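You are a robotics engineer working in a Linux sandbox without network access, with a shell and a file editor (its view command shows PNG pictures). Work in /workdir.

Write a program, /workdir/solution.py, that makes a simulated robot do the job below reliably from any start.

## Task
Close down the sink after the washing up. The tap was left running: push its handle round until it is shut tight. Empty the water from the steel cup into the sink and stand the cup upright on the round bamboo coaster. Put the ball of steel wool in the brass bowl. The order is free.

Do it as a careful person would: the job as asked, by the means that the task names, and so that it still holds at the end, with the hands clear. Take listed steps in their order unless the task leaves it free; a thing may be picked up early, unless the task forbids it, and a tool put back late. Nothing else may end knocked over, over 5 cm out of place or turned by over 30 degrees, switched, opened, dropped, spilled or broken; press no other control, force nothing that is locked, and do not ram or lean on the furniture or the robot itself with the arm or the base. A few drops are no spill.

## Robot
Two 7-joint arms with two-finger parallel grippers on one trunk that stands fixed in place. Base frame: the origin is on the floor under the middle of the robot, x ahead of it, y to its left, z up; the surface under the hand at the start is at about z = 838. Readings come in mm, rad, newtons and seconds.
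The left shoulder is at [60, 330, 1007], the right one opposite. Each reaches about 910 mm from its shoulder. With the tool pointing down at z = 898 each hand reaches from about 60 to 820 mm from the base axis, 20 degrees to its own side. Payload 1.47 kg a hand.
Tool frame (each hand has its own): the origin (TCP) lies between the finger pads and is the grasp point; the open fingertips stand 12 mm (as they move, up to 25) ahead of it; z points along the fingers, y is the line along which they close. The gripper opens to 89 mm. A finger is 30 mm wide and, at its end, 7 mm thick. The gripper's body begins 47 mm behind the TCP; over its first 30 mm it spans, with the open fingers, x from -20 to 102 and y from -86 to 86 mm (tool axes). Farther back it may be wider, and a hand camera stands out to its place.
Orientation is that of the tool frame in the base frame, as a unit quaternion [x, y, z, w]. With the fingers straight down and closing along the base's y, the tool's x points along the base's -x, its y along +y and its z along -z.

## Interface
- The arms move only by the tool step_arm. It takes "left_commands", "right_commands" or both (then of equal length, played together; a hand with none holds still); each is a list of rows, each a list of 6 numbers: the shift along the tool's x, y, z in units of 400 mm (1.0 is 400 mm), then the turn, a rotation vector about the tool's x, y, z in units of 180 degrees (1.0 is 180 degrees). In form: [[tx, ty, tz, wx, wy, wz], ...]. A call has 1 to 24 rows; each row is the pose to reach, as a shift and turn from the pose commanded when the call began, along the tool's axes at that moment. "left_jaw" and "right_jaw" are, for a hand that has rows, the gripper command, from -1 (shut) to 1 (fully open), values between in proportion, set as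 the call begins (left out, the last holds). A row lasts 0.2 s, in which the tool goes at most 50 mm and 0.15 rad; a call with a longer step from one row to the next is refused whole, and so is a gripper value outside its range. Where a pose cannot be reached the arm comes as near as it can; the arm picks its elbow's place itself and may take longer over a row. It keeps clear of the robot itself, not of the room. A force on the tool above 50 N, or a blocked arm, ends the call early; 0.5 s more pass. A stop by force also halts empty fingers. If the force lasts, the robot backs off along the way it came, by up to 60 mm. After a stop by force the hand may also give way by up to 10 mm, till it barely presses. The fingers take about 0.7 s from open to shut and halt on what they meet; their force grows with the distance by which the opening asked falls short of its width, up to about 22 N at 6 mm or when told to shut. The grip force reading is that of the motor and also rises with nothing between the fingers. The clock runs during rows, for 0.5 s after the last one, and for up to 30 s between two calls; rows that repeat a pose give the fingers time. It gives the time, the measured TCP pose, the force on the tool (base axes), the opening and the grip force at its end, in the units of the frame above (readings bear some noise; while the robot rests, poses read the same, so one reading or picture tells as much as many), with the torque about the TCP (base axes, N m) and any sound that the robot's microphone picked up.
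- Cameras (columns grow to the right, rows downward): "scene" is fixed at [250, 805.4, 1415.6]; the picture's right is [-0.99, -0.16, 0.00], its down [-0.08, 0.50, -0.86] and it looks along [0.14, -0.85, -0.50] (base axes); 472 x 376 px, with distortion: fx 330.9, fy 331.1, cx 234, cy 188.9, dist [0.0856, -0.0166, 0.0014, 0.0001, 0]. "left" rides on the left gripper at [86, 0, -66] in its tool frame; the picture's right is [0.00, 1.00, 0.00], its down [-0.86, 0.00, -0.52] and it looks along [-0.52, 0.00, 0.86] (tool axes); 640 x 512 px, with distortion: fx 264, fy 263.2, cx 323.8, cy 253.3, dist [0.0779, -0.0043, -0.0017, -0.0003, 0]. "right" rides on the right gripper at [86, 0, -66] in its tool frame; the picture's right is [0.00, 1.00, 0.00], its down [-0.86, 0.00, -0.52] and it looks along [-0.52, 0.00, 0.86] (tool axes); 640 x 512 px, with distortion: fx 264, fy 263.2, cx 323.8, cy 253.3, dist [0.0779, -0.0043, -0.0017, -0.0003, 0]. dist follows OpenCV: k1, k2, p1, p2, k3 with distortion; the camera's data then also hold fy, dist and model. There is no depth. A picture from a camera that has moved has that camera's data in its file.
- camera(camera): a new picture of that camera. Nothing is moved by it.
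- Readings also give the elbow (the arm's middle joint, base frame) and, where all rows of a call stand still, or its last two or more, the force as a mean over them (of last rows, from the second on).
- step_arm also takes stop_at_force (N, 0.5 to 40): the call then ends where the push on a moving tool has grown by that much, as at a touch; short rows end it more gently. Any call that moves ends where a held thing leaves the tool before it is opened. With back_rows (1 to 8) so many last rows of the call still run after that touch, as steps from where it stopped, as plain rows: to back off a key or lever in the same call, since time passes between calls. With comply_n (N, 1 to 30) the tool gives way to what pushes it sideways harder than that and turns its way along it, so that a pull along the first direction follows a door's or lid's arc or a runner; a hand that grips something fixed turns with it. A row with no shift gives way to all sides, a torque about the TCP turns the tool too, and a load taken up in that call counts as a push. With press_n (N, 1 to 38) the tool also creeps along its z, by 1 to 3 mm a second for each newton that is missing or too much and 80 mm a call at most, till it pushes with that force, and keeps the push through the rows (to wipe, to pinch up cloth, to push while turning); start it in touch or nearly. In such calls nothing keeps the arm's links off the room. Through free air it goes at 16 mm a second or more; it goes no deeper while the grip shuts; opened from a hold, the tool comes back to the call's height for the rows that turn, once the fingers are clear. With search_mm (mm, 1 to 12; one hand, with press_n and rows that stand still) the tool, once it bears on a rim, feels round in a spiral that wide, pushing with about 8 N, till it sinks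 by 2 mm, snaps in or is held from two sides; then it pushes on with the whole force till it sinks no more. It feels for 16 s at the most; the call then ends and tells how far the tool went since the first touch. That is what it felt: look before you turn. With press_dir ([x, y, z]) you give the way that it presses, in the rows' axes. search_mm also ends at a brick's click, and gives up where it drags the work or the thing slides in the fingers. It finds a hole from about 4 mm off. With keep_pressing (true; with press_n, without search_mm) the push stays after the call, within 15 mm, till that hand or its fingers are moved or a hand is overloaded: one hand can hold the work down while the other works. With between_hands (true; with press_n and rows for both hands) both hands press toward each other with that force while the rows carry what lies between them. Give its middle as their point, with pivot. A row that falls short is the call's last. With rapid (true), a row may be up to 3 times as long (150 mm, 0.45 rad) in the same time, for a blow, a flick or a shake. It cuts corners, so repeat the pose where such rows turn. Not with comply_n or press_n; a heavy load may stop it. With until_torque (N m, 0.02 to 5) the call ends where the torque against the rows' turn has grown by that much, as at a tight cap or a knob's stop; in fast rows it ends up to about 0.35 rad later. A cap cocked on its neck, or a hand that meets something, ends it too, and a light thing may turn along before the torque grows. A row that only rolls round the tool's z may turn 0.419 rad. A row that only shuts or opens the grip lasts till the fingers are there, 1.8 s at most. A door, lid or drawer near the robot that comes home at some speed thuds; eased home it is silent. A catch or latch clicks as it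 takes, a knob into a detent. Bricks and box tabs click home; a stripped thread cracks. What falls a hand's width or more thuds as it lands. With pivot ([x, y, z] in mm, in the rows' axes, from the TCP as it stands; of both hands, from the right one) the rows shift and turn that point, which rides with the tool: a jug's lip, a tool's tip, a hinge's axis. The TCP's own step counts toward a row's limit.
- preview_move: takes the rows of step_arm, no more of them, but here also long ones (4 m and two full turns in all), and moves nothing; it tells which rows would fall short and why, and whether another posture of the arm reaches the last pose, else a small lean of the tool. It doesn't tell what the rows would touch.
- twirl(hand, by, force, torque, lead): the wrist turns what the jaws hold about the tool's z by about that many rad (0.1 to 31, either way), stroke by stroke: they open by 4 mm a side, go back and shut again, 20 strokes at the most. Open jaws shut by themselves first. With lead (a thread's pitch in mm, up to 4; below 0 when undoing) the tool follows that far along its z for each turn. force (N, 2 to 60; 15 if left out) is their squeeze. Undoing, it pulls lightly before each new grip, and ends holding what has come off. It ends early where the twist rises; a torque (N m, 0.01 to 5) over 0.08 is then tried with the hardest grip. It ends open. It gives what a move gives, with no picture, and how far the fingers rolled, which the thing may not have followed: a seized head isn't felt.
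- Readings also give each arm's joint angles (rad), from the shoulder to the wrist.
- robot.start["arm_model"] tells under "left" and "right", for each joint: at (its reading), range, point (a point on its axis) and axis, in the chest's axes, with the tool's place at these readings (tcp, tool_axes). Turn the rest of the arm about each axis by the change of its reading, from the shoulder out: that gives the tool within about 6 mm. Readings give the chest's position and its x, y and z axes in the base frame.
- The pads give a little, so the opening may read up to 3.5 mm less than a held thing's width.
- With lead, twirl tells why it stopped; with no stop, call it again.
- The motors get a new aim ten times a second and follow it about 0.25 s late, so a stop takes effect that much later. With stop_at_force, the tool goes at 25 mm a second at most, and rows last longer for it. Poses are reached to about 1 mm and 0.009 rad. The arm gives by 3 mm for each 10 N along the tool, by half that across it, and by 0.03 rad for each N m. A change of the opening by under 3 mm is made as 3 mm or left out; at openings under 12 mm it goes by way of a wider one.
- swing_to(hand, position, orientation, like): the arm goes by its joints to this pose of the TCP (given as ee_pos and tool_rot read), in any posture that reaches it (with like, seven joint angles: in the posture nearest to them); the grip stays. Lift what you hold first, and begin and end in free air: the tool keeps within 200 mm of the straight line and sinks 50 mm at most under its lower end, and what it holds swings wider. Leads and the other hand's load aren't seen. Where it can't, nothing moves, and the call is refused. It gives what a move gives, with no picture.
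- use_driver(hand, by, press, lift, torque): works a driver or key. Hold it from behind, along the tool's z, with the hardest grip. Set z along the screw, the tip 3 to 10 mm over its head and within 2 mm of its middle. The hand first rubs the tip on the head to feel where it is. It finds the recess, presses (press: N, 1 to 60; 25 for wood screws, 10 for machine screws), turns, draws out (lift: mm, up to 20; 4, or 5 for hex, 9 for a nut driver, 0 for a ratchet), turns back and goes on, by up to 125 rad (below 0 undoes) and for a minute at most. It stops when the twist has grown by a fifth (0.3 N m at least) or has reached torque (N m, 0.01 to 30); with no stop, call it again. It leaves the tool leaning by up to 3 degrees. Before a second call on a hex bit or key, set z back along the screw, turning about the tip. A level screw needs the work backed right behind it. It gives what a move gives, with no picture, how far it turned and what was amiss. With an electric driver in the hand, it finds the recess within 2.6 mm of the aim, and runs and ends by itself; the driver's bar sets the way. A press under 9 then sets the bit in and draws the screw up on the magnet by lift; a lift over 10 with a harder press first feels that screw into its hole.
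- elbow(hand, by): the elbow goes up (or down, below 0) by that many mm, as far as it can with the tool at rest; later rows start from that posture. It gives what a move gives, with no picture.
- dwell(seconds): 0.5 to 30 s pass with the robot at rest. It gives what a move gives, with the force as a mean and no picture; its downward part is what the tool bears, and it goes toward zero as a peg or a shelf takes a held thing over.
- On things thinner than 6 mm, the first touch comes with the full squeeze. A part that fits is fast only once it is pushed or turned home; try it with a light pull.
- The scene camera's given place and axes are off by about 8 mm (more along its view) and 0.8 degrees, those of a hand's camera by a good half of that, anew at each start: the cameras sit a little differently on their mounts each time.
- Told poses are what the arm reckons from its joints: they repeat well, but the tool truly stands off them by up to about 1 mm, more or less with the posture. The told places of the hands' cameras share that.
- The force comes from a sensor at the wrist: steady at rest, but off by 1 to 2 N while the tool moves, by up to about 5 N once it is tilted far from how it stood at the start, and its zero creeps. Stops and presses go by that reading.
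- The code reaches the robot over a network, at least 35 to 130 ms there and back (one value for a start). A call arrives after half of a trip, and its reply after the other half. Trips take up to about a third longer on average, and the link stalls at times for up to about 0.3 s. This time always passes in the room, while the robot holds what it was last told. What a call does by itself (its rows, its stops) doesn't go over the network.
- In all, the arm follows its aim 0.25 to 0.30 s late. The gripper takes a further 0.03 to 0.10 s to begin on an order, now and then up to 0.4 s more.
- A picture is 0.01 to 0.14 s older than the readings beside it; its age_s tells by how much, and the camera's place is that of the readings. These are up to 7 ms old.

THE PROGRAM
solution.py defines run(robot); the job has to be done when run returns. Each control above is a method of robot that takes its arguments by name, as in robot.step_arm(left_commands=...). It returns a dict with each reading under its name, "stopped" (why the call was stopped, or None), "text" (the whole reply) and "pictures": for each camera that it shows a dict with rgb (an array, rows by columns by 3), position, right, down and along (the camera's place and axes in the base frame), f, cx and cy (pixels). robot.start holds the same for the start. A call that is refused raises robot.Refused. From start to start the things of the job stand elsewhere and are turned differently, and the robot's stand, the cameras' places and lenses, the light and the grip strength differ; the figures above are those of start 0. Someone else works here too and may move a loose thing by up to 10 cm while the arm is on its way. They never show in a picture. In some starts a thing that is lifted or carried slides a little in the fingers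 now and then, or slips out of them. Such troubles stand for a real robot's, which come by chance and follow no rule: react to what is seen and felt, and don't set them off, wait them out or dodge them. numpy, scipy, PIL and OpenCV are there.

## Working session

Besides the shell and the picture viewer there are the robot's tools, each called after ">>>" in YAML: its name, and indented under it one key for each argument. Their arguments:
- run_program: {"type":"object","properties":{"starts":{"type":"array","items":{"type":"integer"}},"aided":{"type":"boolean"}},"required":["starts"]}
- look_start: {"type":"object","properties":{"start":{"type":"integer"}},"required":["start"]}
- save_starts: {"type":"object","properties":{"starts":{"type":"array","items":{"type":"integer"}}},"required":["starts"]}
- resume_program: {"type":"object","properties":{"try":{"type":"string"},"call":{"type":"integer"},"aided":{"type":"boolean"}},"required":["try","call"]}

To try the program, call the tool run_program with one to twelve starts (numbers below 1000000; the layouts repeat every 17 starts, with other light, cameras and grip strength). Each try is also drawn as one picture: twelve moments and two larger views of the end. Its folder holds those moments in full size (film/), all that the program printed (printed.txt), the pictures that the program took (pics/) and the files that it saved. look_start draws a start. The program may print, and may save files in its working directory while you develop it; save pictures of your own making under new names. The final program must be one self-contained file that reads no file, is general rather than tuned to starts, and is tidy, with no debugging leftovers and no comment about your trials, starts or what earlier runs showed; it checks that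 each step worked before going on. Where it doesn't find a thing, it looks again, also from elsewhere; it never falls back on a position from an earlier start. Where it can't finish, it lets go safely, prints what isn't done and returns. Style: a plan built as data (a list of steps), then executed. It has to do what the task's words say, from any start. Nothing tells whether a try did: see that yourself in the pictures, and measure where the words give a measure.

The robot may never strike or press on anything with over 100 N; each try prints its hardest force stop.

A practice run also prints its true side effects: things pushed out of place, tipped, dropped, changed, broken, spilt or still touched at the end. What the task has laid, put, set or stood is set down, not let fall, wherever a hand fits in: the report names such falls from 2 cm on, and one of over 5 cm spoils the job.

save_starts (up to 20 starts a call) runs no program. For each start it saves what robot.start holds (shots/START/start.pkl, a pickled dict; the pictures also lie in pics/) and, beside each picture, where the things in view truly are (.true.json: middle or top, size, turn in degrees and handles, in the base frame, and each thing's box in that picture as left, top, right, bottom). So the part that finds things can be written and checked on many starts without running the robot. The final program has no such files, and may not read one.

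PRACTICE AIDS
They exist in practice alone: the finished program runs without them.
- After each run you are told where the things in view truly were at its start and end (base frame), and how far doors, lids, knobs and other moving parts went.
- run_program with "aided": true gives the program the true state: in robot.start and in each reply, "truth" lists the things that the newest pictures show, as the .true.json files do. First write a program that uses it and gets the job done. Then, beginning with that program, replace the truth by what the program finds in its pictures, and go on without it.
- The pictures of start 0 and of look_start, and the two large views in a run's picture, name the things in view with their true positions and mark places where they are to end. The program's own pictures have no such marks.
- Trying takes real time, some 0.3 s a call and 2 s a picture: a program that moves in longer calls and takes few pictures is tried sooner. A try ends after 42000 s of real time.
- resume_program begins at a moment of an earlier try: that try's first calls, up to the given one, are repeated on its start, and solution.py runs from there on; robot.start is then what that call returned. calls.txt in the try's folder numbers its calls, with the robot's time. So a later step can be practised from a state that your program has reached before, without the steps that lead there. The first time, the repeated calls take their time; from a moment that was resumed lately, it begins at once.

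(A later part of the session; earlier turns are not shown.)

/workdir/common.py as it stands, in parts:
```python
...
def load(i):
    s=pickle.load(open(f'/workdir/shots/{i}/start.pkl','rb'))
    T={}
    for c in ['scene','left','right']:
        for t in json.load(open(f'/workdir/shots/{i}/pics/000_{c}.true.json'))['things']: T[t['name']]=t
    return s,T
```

```bash
cd /workdir && ls -la . dev runs && cat dev/e7.py
```

```text
.:
total 44
drwxr-xr-x  7 agent agent 4096 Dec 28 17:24 .
drwxr-xr-x 22 root  root  4096 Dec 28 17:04 ..
-rw-r--r--  1 agent agent  328 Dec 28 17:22 common.py
drwxr-xr-x  2 agent agent 4096 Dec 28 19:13 dev
drwxr-xr-x  2 agent agent 4096 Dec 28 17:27 pics
drwxr-xr-x 18 agent agent 4096 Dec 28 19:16 runs
drwxr-xr-x 19 agent agent 4096 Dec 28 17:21 shots
-rw-r--r--  1 agent agent 9083 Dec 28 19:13 solution.py
drwxr-xr-x  3 agent agent 4096 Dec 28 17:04 start0

dev:
total 76
drwxr-xr-x 2 agent agent 4096 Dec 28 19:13 .
drwxr-xr-x 7 agent agent 4096 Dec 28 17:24 ..
-rw-r--r-- 1 agent agent 2164 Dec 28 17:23 base0.py
-rw-r--r-- 1 agent agent  923 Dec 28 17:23 e1.py
-rw-r--r-- 1 agent agent 2931 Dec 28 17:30 e2.py
-rw-r--r-- 1 agent agent 3475 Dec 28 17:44 e3.py
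-rw-r--r-- 1 agent agent 8868 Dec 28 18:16 e4.py
-rw-r--r-- 1 agent agent 1030 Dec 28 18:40 e5.py
-rw-r--r-- 1 agent agent 9019 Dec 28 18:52 e6.py
-rw-r--r-- 1 agent agent 9083 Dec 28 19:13 e7.py
-rw-r--r-- 1 agent agent 3370 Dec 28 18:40 head4.py
-rw-r--r-- 1 agent agent  421 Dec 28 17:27 mont.py
-rw-r--r-- 1 agent agent 1139 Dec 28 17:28 vis0.py

runs:
total 72
drwxr-xr-x 18 agent agent 4096 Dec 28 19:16 .
drwxr-xr-x  7 agent agent 4096 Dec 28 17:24 ..
drwxr-xr-x  4 agent agent 4096 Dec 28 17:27 002_start0
drwxr-xr-x  4 agent agent 4096 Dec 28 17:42 003_start0
drwxr-xr-x  4 agent agent 4096 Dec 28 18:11 004_start0
drwxr-xr-x  4 agent agent 4096 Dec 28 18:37 005_start7
drwxr-xr-x  4 agent agent 4096 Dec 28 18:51 006_start7
drwxr-xr-x  4 agent agent 4096 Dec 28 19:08 007_start12
drwxr-xr-x  4 agent agent 4096 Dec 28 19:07 007_start7
drwxr-xr-x  4 agent agent 4096 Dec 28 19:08 007_start9
drwxr-xr-x  4 agent agent 4096 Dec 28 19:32 008_start18
drwxr-xr-x  4 agent agent 4096 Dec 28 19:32 008_start19
drwxr-xr-x  4 agent agent 4096 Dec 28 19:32 008_start20
drwxr-xr-x  4 agent agent 4096 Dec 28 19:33 008_start21
drwxr-xr-x  4 agent agent 4096 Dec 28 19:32 008_start22
drwxr-xr-x  4 agent agent 4096 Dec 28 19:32 008_start23
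drwxr-xr-x  4 agent agent 4096 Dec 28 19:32 008_start25
drwxr-xr-x  4 agent agent 4096 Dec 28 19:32 008_start27
import numpy as np, pickle
from scipy.spatial.transform import Rotation
np.set_printoptions(precision=1, suppress=True, linewidth=160)
COUNTER=838.
DOWN=np.diag([-1.,1,-1])
def attitude(a): return Rotation.from_euler('ZYX',[a[0],-a[1],-a[2]],degrees=True).as_matrix()@DOWN
META=[];Q=[]
class Hand:
    def __init__(s,robot,side,st):
        s.robot,s.side,s.st,s.cmd=robot,side,st,None
        s.shoulder=np.array([60,330 if side=='left' else -330,1007.])
        j7=np.degrees(s.read('joint angles')[6])
        s.aim=np.array([180+s.bearing(s.pos)+(j7 if side=='left' else -j7),0,0])
    def read(s,k): return np.array(s.st['r'][s.side+'_'+k],float)
    def bearing(s,p): return np.degrees(np.arctan2(p[1]-s.shoulder[1],p[0]-s.shoulder[0]))
    @property
    def pos(s): return s.read('ee_pos')
    @property
    def rot(s): return Rotation.from_quat(s.read('tool_rot')).as_matrix()
    @property
    def angles(s):
        a=Rotation.from_matrix(s.rot@DOWN).as_euler('ZYX',degrees=True)*[1,-1,-1]
        return s.aim+(a-s.aim+180)%360-180
    def send(s,rows,jaw=None,**kw):
        if jaw is not None: kw[s.side+'_jaw']=float(np.clip(jaw/44.5-1,-1,1))
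        r=s.st['r']=s.robot.step_arm(**{s.side+'_commands':[[float(x) for x in w] for w in rows]},**kw)
        Q.append((s.side,r['t'],r[s.side+'_joint angles'],r[s.side+'_elbow'])); pickle.dump(Q,open('q.pkl','wb'))
        extra=[l for l in r['text'].split('\n') if not l.startswith(('t:','left_','right_','chest','left joints','right joints')) and 'as much as was asked' not in l]
        if extra: print('   !!',r['t'],extra)
        return r['stopped']
    def follow(s,path,step=45,turn=0.13,**kw):
        u=np.linspace(0,1,41); P=[path(x) for x in u]
        cost=np.cumsum([0]+[max(np.linalg.norm(b[0]-a[0])/step,Rotation.from_matrix(attitude(a[1]).T@attitude(b[1])).magnitude()/turn) for a,b in zip(P,P[1:])])+u*1e-6
        legs=int(np.ceil(cost[-1]/20))
        for leg in range(legs):
            n=int(np.ceil(cost[-1]/legs))+2
            speed=np.minimum(1,np.minimum(np.arange(1,n+1),np.arange(n,0,-1))/3+1e-9) if n>4 else np.ones(n)
            f=np.cumsum(speed)/speed.sum()
            W=[path(x) for x in np.interp((leg+f)*cost[-1]/legs,cost,u)]
            p,R=(s.pos if s.cmd is None or np.linalg.norm(s.cmd-s.pos)<3 else s.cmd),s.rot
            rows=[[*R.T@(q-p)/400,*Rotation.from_matrix(R.T@attitude(a)).as_rotvec()/np.pi] for q,a in W]
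            s.aim=np.array(W[-1][1],float)
            st=s.send(rows,**kw)
            s.cmd=None if st else W[-1][0]
            if st: return st
        e=np.linalg.norm(s.pos-W[-1][0])
        if e>4: print('   short by',e,s.pos,W[-1],s.read('joint angles'))
    def move(s,pos=None,ang=None,**kw):
        p,a=s.pos,s.angles
        q=p if pos is None else np.array(pos,float); b=a if ang is None else np.array(ang,float)
        return s.follow(lambda u:(p+u*(q-p),a+u*(b-a)),**kw)
    def grip(s,w): return s.send([[0]*6]*4,jaw=w)
    def look(s,tag):
        r=s.robot.camera(camera=s.side); T={t['name']:t for t in r['truth']}; s.st['T'].update(T)
        META.append(dict(tag=tag,side=s.side,truth=T,pos=s.pos,rot=s.rot,width=float(s.read('grip_width')),t=s.st['r']['t'],force=s.read('contact_force')))
        pickle.dump(META,open('meta.pkl','wb'))
    def show(s,tag): print(tag,'t',s.st['r']['t'],s.pos,s.angles,'F',s.read('contact_force'),'w',s.read('grip_width'),s.read('gripper_force'),'q',s.read('joint angles'))
def wrist(h,p,a):
    R=attitude(a); w=p-247*R[:,2]; r=w-h.shoulder; z=R[:,2]
    n=np.cross(z,np.cross(r,z)); return np.hypot(r@z,np.linalg.norm(n)-76)
def run(robot):
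    st={'r':robot.start,'T':{t['name']:t for t in robot.start['truth']}}
    L,R=Hand(robot,'left',st),Hand(robot,'right',st)
    T=st['T']; first={k:np.array(v['centre']) for k,v in T.items()}
    def C(n,tag=''):
        c=np.array(T[n]['centre']); return c
    def watch(tag):
        for n in ('steel cup','bamboo coaster','steel scourer','bell metal bowl'):
            c=np.array(T[n]['centre'])
            if np.linalg.norm(c-first[n])>8 and abs(c[2]-first[n][2])<3: print('   moved',tag,n,first[n],c,T[n]['tilt']); first[n]=c
    sink=C('steel sink'); piv=np.array(T['kitchen tap']['pivot'])
    sx,sy=sink[:2]
    L.move([sx-110,sy+520,1120],[55,-20,0]); L.look('survey')
    L.move([sx-110,sy+330,1110],[130,-15,0]); L.look('survey')
    L.move([sx-130,sy+440,1110],[20,-8,0]); L.look('survey'); watch('survey')
    y0=110 if R.angles[0]<180 else 250
    R.move([sx-130,sy-(0 if y0<180 else 60),1130],[y0,-10,0]); R.look('rsurvey')
    R.move([sx-120,sy-100,1120],[180,-31,0]); R.look('rsurvey')
    for tag,d,a in [('tap3',[-130,40,50],[170,-55,0]),('tap2',[-85,-15,80],[190,-50,0]),('tap1',[-130,-100,20],[215,-55,0])]:
        R.move(piv+d,a); R.look(tag)
    def tp(a,back=0):
        b=max(a,0)
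        ang=np.array([208+b*0.21,-55,0]); A=Rotation.from_euler('z',b,degrees=True).as_matrix()
        return np.array([piv[0],piv[1],1037])+A@np.array([-27,-13+(b-a)*0.7,0])-attitude(ang)[:,2]*(24+back),ang
    R.move(*tp(80,70),jaw=0); R.move(*tp(80),stop_at_force=6); pass
    R.follow(lambda u:tp(80-u*115),step=6,stop_at_force=20); print('swept',R.pos-piv,R.read('contact_force'),R.read('joint angles'))
    R.move(*tp(20),step=10); R.move(*tp(20,80))
    R.move(piv+[-85,-15,80],[190,-50,0],jaw=89); R.look('tap2s'); print('tap',T['kitchen tap']['now'])
    R.move(piv+[-130,-100,20],[215,-55,0]); R.look('tap1s')
    R.move([330,sink[1]-290,1180],[180,0,0])
    # cup
    for k in range(4):
        cup=C('steel cup'); a=np.array([max(30,L.bearing(cup)+25),0,0]); y=attitude(a)[:,1]; g=cup-41*y
        L.move([g[0],g[1],1030],a); L.look('cup hover'); watch('cup hover')
        if np.linalg.norm(C('steel cup')-cup)<4: break
    L.move([g[0],g[1],975],a,jaw=36); L.move([g[0],g[1],928],a,step=5,stop_at_force=4); L.look('cup down'); watch('cup down')
    f0=L.read('contact_force'); L.grip(0); pass
    L.move([g[0],g[1],995],a,step=15); pass; L.look('cup held'); print('weight',(f0-L.read('contact_force'))[2],T['steel cup']['tilt'])
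    lipT=np.array([0,84,-15.]); target=sink[:2]+[-50,90]
    def pour(t):
        ang=np.array([30,0,t]); c,s_=np.cos(np.radians(t)),np.sin(np.radians(t))
        z=max(905+105*c-40*min(1,t/45),965-232*c-8*s_)
        p=np.array([*target,z])-attitude(ang)@lipT
        back=np.array([*(L.shoulder[:2]-target),0]); back/=np.linalg.norm(back)
        while wrist(L,p,ang)>625: p=p+back
        return p,ang
    L.move(*pour(10),step=25,turn=0.07); pass
    L.follow(lambda u:pour(10+u*40),step=20,turn=0.06); pass
    L.follow(lambda u:pour(50+u*55),step=15,turn=0.045);  robot.dwell(seconds=2); L.look('poured'); robot.camera(camera='scene'); META.append(dict(tag='scene'))
    L.follow(lambda u:pour(105-u*95)); 
    for k in range(4):
        co=C('bamboo coaster'); a=np.array([max(30,L.bearing(co)+25),0,0]); A=attitude(a); g=co-41*A[:,1]
        L.move([*(g-70*A[:,0])[:2],1000],a,step=30); L.look('coaster look'); watch('coaster look'); pass
        if np.linalg.norm(C('bamboo coaster')-co)<4: break
    print('empty weight',(f0-L.read('contact_force'))[2],'tilt',T['steel cup']['tilt'],'in hand',L.rot.T@(C('steel cup')-L.pos))
    L.move([g[0],g[1],965],a); L.look('coaster near'); watch('coaster near')
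    L.move([g[0],g[1],915],a,step=3,stop_at_force=2);  L.grip(30)
    L.move([g[0],g[1],1040],a); L.grip(89); L.look('cup placed'); watch('placed'); print('cup off',C('steel cup')-C('bamboo coaster'),T['steel cup']['tilt'])
    # scourer
    def yaw_for(p):
        cup=C('steel cup'); best=None
        for yw in np.arange(15,346,15)+L.bearing(p):
            A=attitude([yw,0,0]); d=min(np.linalg.norm((p+A@np.array(q)-cup)[:2]) for q in ([90,0,0],[0,75,0],[0,-75,0]))
            cam=p+90*A[:,0]
            sc=min(d,100)-abs(yw-20)*0.1-(50 if cam[0]>sink[0]+110 else 0)
            if best is None or sc>best[0]: best=(sc,yw)
        return best[1]
    L.move([sx-90,sy+380,1110],[20,-8,0]); L.look('survey2'); watch('survey2')
    for k in range(4):
        sc=C('steel scourer'); a=np.array([yaw_for(sc),0,0])
        L.move([sc[0],sc[1],985],a); L.look('scourer hover'); watch('scourer hover')
        if np.linalg.norm(C('steel scourer')-sc)<4: break
    L.move([sc[0],sc[1],876],a,step=5,stop_at_force=4); L.look('scourer down'); watch('scourer down'); L.grip(0); pass
    L.move([sc[0],sc[1],985],a); L.look('scourer held')
    for k in range(4):
        b=C('bell metal bowl'); a=np.array([yaw_for(b),0,0]); A=attitude(a)
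        L.move([*(b-40*A[:,0])[:2],1000],a); L.look('bowl look'); watch('bowl look')
        if np.linalg.norm(C('bell metal bowl')-b)<4: break
    L.move([b[0],b[1],935],a); L.look('bowl near'); watch('bowl near')
    L.move([b[0],b[1],878],a,step=3,stop_at_force=1.5); print('bowl z',L.pos[2])
    L.move([b[0],b[1],898],a); L.grip(58); L.move([b[0],b[1],912],a); L.grip(75)
    L.move([b[0],b[1],1000],a); L.look('scourer placed'); print('scourer off',C('steel scourer')-C('bell metal bowl'))
    L.move([sx-130,sy+440,1110],[20,-8,0],jaw=89); L.look('end')
```

```bash
cd /workdir && cat dev/vis0.py dev/mont.py common.py 2>/dev/null; ls runs/008_start18 runs/008_start18/pics; cat runs/008_start18/pics/001*.json
```

```text
import numpy as np, cv2, json
def loadpic(path):
    d=json.load(open(path.replace('.png','.json'))); d={k:(np.array(v) if isinstance(v,list) else v) for k,v in d.items()}
    d['rgb']=cv2.imread(path)[:,:,::-1].copy(); return d
def proj(p,X):
    X=np.asarray(X,float); d=X-p['position']; z=d@p['along']; x=d@p['right']/z; y=d@p['down']/z
    k1,k2,p1,p2,k3=p['dist']; r2=x*x+y*y; g=1+r2*(k1+r2*(k2+r2*k3))
    return np.stack([p['f']*(x*g+2*p1*x*y+p2*(r2+2*x*x))+p['cx'],p['fy']*(y*g+p1*(r2+2*y*y)+2*p2*x*y)+p['cy']],-1)
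def rect(p,o,u,v,w,h,res):
    a,b=np.meshgrid((np.arange(w)-w/2)*res,(np.arange(h)-h/2)*res)
    uv=proj(p,np.array(o)+a[...,None]*np.array(u)+b[...,None]*np.array(v)).astype(np.float32)
    return cv2.remap(p['rgb'],uv[...,0],uv[...,1],cv2.INTER_CUBIC)
def grid(im,res,step=10):
    im=im.copy(); h,w=im.shape[:2]
    for k in range(-40,41):
        x=int(w/2+k*step/res); y=int(h/2+k*step/res); c=(255,0,0) if k%5==0 else (0,255,255)
        for yy in range(-40,41):
            cv2.circle(im,(x,int(h/2+yy*step/res)),1 if (k%5 or yy%5) else 2,(255,0,0) if (k%5==0 and yy%5==0) else (0,255,255),-1)
    return im
import sys
from PIL import Image
out=sys.argv[1]; cols=int(sys.argv[2]); sc=float(sys.argv[3]); fs=sys.argv[4:]
ims=[Image.open(f).convert('RGB') for f in fs]
w=int(max(i.width for i in ims)*sc); h=int(max(i.height for i in ims)*sc)
M=Image.new('RGB',(w*cols,h*((len(ims)+cols-1)//cols)))
for k,i in enumerate(ims): M.paste(i.resize((int(i.width*sc),int(i.height*sc)),Image.LANCZOS),((k%cols)*w,(k//cols)*h))
M.save(out)
import pickle, json, numpy as np
from scipy.spatial.transform import Rotation as Rot
def load(i):
    s=pickle.load(open(f'/workdir/shots/{i}/start.pkl','rb'))
    T={}
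    for c in ['scene','left','right']:
        for t in json.load(open(f'/workdir/shots/{i}/pics/000_{c}.true.json'))['things']: T[t['name']]=t
    return s,T
runs/008_start18:
calls.txt
film
film.png
meta.pkl
pics
printed.txt
q.pkl
solution.py

runs/008_start18/pics:
000_left.json
000_left.png
000_right.json
000_right.png
000_scene.json
000_scene.png
002_left.json
002_left.png
005_left.json
005_left.png
007_left.json
007_left.png
010_right.json
010_right.png
012_right.json
012_right.png
015_right.json
015_right.png
017_right.json
017_right.png
019_right.json
019_right.png
028_right.json
028_right.png
031_right.json
031_right.png
035_left.json
035_left.png
038_left.json
038_left.png
042_left.json
042_left.png
051_left.json
051_left.png
052_scene.json
052_scene.png
057_left.json
057_left.png
059_left.json
059_left.png
066_left.json
066_left.png
068_left.json
068_left.png
070_left.json
070_left.png
074_left.json
074_left.png
078_left.json
078_left.png
080_left.json
080_left.png
083_left.json
083_left.png
092_left.json
092_left.png
094_left.json
094_left.pngcat: 'runs/008_start18/pics/001*.json': No such file or directory
```

```bash
cd /workdir && python3 dev/mont.py pics/m1.png 3 0.8 runs/008_start18/pics/{002,005,007}_left.png runs/008_start19/pics/{002,005,007}_left.png runs/008_start20/pics/{002,005,007}_left.png; cat runs/008_start18/pics/002_left.json; python3 -c "
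import pickle
M=pickle.load(open('runs/008_start18/meta.pkl','rb'))
import json
for k,v in M[1]['truth'].items(): print(k,v)
"
```

```text
{"position": [366.4, 268.4, 1211.4], "right": [-0.8198, 0.5727, -0.0009], "down": [0.5621, 0.8049, 0.1903], "along": [0.1096, 0.1555, -0.9817], "f": 264.0, "cx": 323.8, "cy": 253.3, "fy": 263.2, "dist": [0.0779, -0.0043, -0.0017, -0.0003, 0], "model": "radial", "age_s": 0.032}kitchen tap {'name': 'kitchen tap', 'centre': [695.0, -212.0, 1033.0], 'handles': [[679.0, -235.0, 1037.0]], 'moves': 'turns', 'axis': [0.0, 0.0, 1.0], 'pivot': [700.0, -205.0, 1025.0], 'now': 55.0, 'shut_open': [0.0, 90.0]}
steel cup {'name': 'steel cup', 'centre': [330.0, 100.0, 891.0], 'size': [88.0, 84.0, 105.0], 'yaw': 173.0, 'tilt': 0, 'foot_top_z': [838.0, 943.0]}
steel sink {'name': 'steel sink', 'centre': [510.0, -205.0, 755.0], 'size': [468.0, 328.0, 170.0], 'yaw': -90.0, 'tilt': 0, 'foot_top_z': [670.0, 840.0]}
bamboo coaster {'name': 'bamboo coaster', 'centre': [363.0, 465.0, 841.0], 'size': [84.0, 84.0, 6.0], 'yaw': 21.0, 'tilt': 0, 'foot_top_z': [838.0, 844.0]}
steel scourer {'name': 'steel scourer', 'centre': [566.0, 117.0, 855.0], 'size': [74.0, 74.0, 35.0], 'yaw': -76.0, 'tilt': 0, 'foot_top_z': [838.0, 873.0]}
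bell metal bowl {'name': 'bell metal bowl', 'centre': [450.0, 242.0, 861.0], 'size': [95.0, 98.0, 46.0], 'yaw': -145.0, 'tilt': 0, 'foot_top_z': [838.0, 884.0]}
kitchen light switch {'name': 'kitchen light switch', 'centre': [91.0, -694.0, 1262.0], 'handles': [[91.0, -693.0, 1248.0]], 'moves': 'turns', 'axis': [-1.0, 0.0, 0.0], 'pivot': [91.0, -697.0, 1263.0], 'now': 22.0, 'shut_open': [0.0, 22.0]}
yard light switch {'name': 'yard light switch', 'centre': [59.0, -694.0, 1264.0], 'handles': [[59.0, -688.0, 1250.0]], 'moves': 'turns', 'axis': [-1.0, 0.0, 0.0], 'pivot': [59.0, -697.0, 1263.0], 'now': 0.0, 'shut_open': [0.0, 22.0]}
kitchen left window bolt {'name': 'kitchen left window bolt', 'centre': [721.0, 82.0, 1128.0], 'handles': [[704.0, 82.0, 1135.0]], 'moves': 'slides', 'axis': [0.0, 0.0, -1.0], 'now': 32.0, 'shut_open': [0.0, 32.0]}
sponge {'name': 'sponge', 'centre': [688.0, 155.0, 938.0], 'corners': [[715.0, 113.0, 935.0], [715.0, 196.0, 947.0], [661.0, 196.0, 947.0], [661.0, 113.0, 947.0]], 'top_z': 950.0}
kitchen right window bolt {'name': 'kitchen right window bolt', 'centre': [721.0, -21.0, 1128.0], 'handles': [[704.0, -21.0, 1135.0]], 'moves': 'slides', 'axis': [0.0, 0.0, -1.0], 'now': 32.0, 'shut_open': [0.0, 32.0]}
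dish soap dispenser {'name': 'dish soap dispenser', 'centre': [688.0, 155.0, 882.0], 'size': [136.0, 92.0, 88.0], 'yaw': -90.0, 'tilt': 0, 'foot_top_z': [838.0, 926.0]}
white mug {'name': 'white mug', 'centre': [577.0, 420.0, 887.0], 'size': [111.0, 72.0, 90.0], 'yaw': 80.0, 'tilt': 180, 'foot_top_z': [842.0, 932.0], 'handles': [[586.0, 468.0, 881.0]]}
```

View /workdir/pics/m1.png

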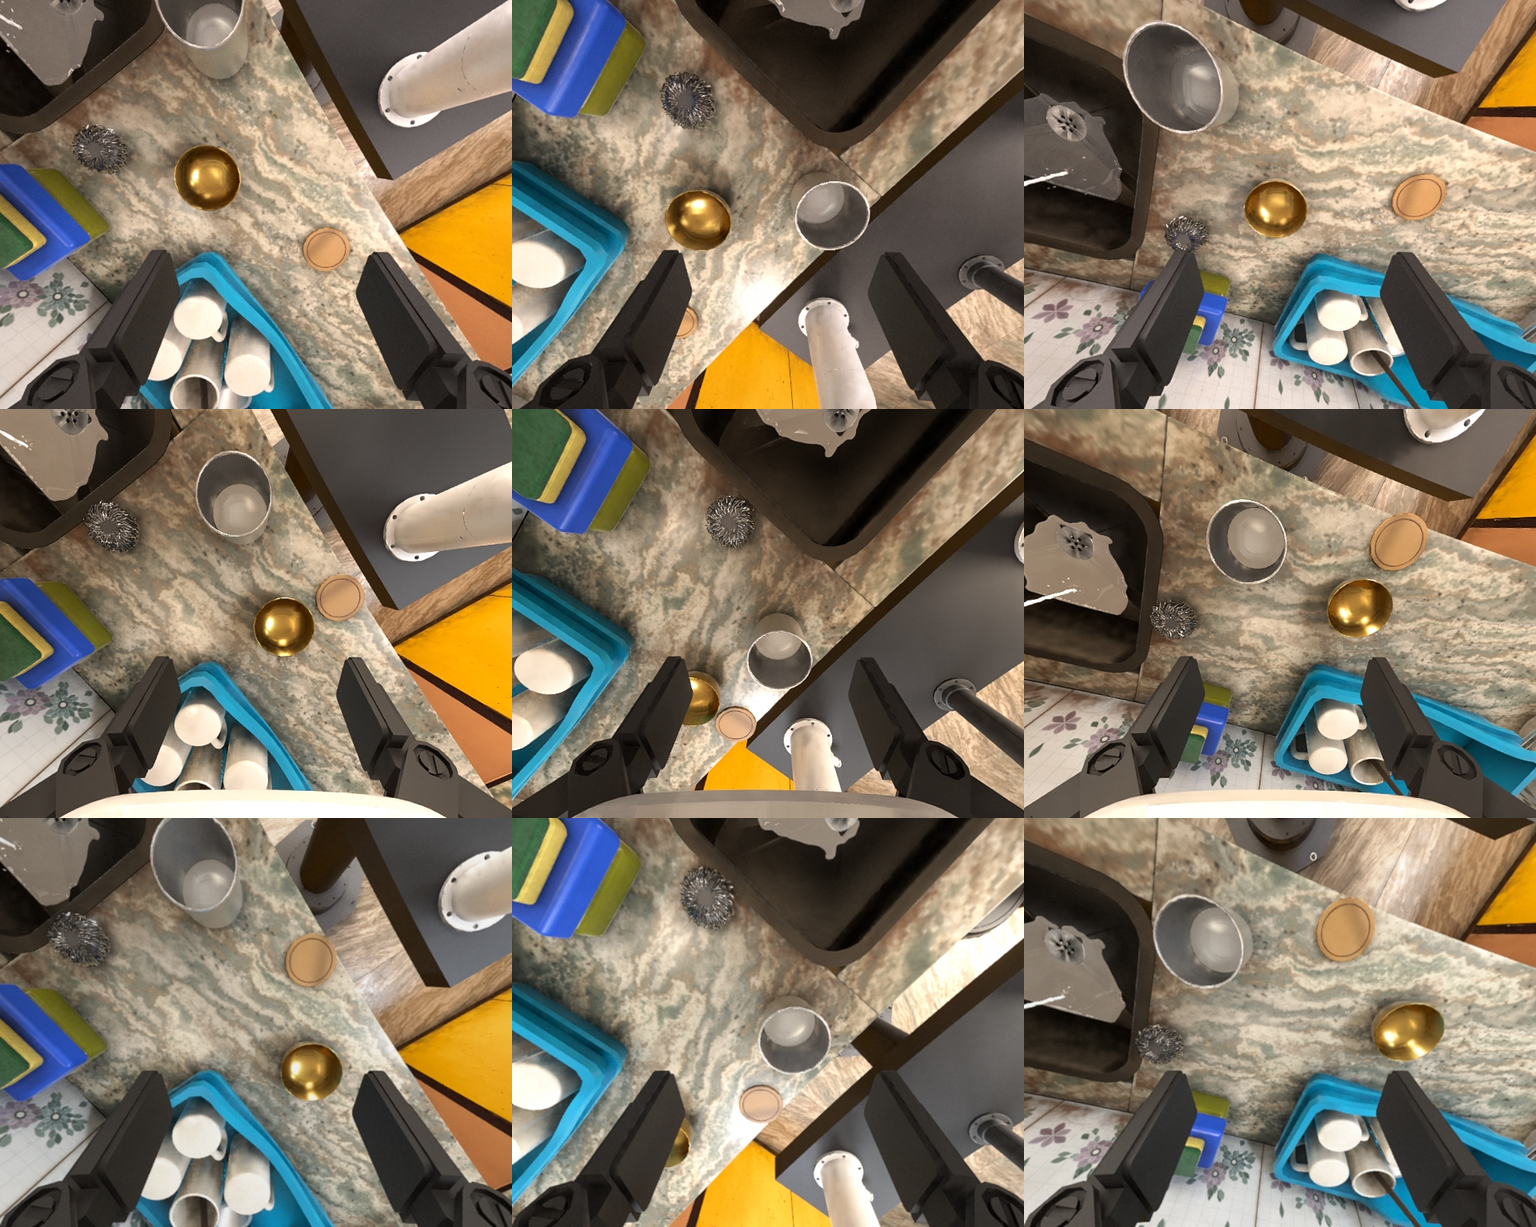

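```bash
cd /workdir && python3 dev/mont.py pics/m1.png 6 0.45 $(for i in 0 1 2 3 4 5 6 7 8 9 10 11 12 13 14 15 16; do echo shots/$i/pics/000_left.png shots/$i/pics/000_right.png; done); python3 dev/mont.py pics/m2.png 4 0.7 runs/008_start18/pics/{010,012,015,017,019,028,031}_right.png runs/008_start18/pics/052_scene.png runs/008_start25/pics/0{1,2,3}*_right.png; python3 - <<'E'
from common import *
for i in range(17):
    s,T=load(i); print(i,s['left_ee_pos'],np.round(s['left_tool_rot'],2),s['right_ee_pos'],np.round(s['right_tool_rot'],2),T['steel sink']['centre'][:2], np.round(s['chest position']))
E
```

```text
0 [299.1, 113.5, 1274.9] [-0.  1.  0.  0.] [354.3, -602.0, 1200.1] [ 0.  1. -0.  0.] [510.0, -205.0] [  -0.    0. 1007.]
1 [365.8, 139.3, 1252.9] [0. 1. 0. 0.] [357.0, -598.7, 1185.9] [-0.  1. -0.  0.] [510.0, -205.0] [  -0.    0. 1007.]
2 [357.6, 160.2, 1187.8] [0. 1. 0. 0.] [335.0, -621.3, 1232.5] [0. 1. 0. 0.] [510.0, -255.0] [  -0.    0. 1007.]
3 [363.4, 148.1, 1233.7] [-0.  1.  0.  0.] [261.0, -543.8, 1277.4] [0. 1. 0. 0.] [610.0, -255.0] [  -0.    0. 1007.]
4 [348.0, 179.7, 1179.9] [0. 1. 0. 0.] [356.0, -163.7, 1200.7] [0. 1. 0. 0.] [560.0, -205.0] [   0.   -0. 1007.]
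5 [376.0, 108.8, 1227.2] [0. 1. 0. 0.] [349.8, -176.3, 1183.8] [0. 1. 0. 0.] [560.0, -205.0] [   0.   -0. 1007.]
6 [355.2, 165.0, 1250.0] [ 0.  1.  0. -0.] [355.4, -600.5, 1186.5] [0. 1. 0. 0.] [560.0, -205.0] [   0.    0. 1007.]
7 [378.5, 99.8, 1199.6] [0. 1. 0. 0.] [327.2, -214.9, 1234.9] [0. 1. 0. 0.] [660.0, -305.0] [   0.    0. 1007.]
8 [368.9, 131.2, 1194.7] [ 0.  1. -0.  0.] [282.5, -521.7, 1256.4] [0. 1. 0. 0.] [560.0, -205.0] [   0.    0. 1007.]
9 [346.4, 183.8, 1205.3] [0. 1. 0. 0.] [289.7, -513.1, 1190.4] [0. 1. 0. 0.] [560.0, -155.0] [  -0.    0. 1007.]
10 [309.9, 78.1, 1253.4] [ 0.  1. -0.  0.] [326.8, -216.5, 1187.0] [0. 1. 0. 0.] [560.0, -305.0] [   0.   -0. 1007.]
11 [343.6, 187.9, 1220.1] [0. 1. 0. 0.] [364.4, -589.9, 1204.4] [0. 1. 0. 0.] [560.0, -205.0] [  -0.    0. 1007.]
12 [289.5, 135.8, 1269.4] [ 0.  1.  0. -0.] [347.4, -180.5, 1242.3] [0. 1. 0. 0.] [660.0, -205.0] [   0.   -0. 1007.]
13 [383.2, 80.6, 1221.2] [0. 1. 0. 0.] [322.1, -222.4, 1193.0] [ 0.  1.  0. -0.] [510.0, -255.0] [   0.    0. 1007.]
14 [351.5, 172.1, 1241.1] [0. 1. 0. 0.] [290.2, -513.3, 1282.2] [0. 1. 0. 0.] [560.0, -155.0] [  -0.    0. 1007.]
15 [357.9, 158.8, 1252.2] [0. 1. 0. 0.] [273.5, -531.4, 1282.5] [0. 1. 0. 0.] [560.0, -205.0] [  -0.   -0. 1007.]
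16 [370.3, 127.5, 1221.8] [0. 1. 0. 0.] [271.4, -534.1, 1238.3] [0. 1. 0. 0.] [560.0, -205.0] [   0.   -0. 1007.]
```

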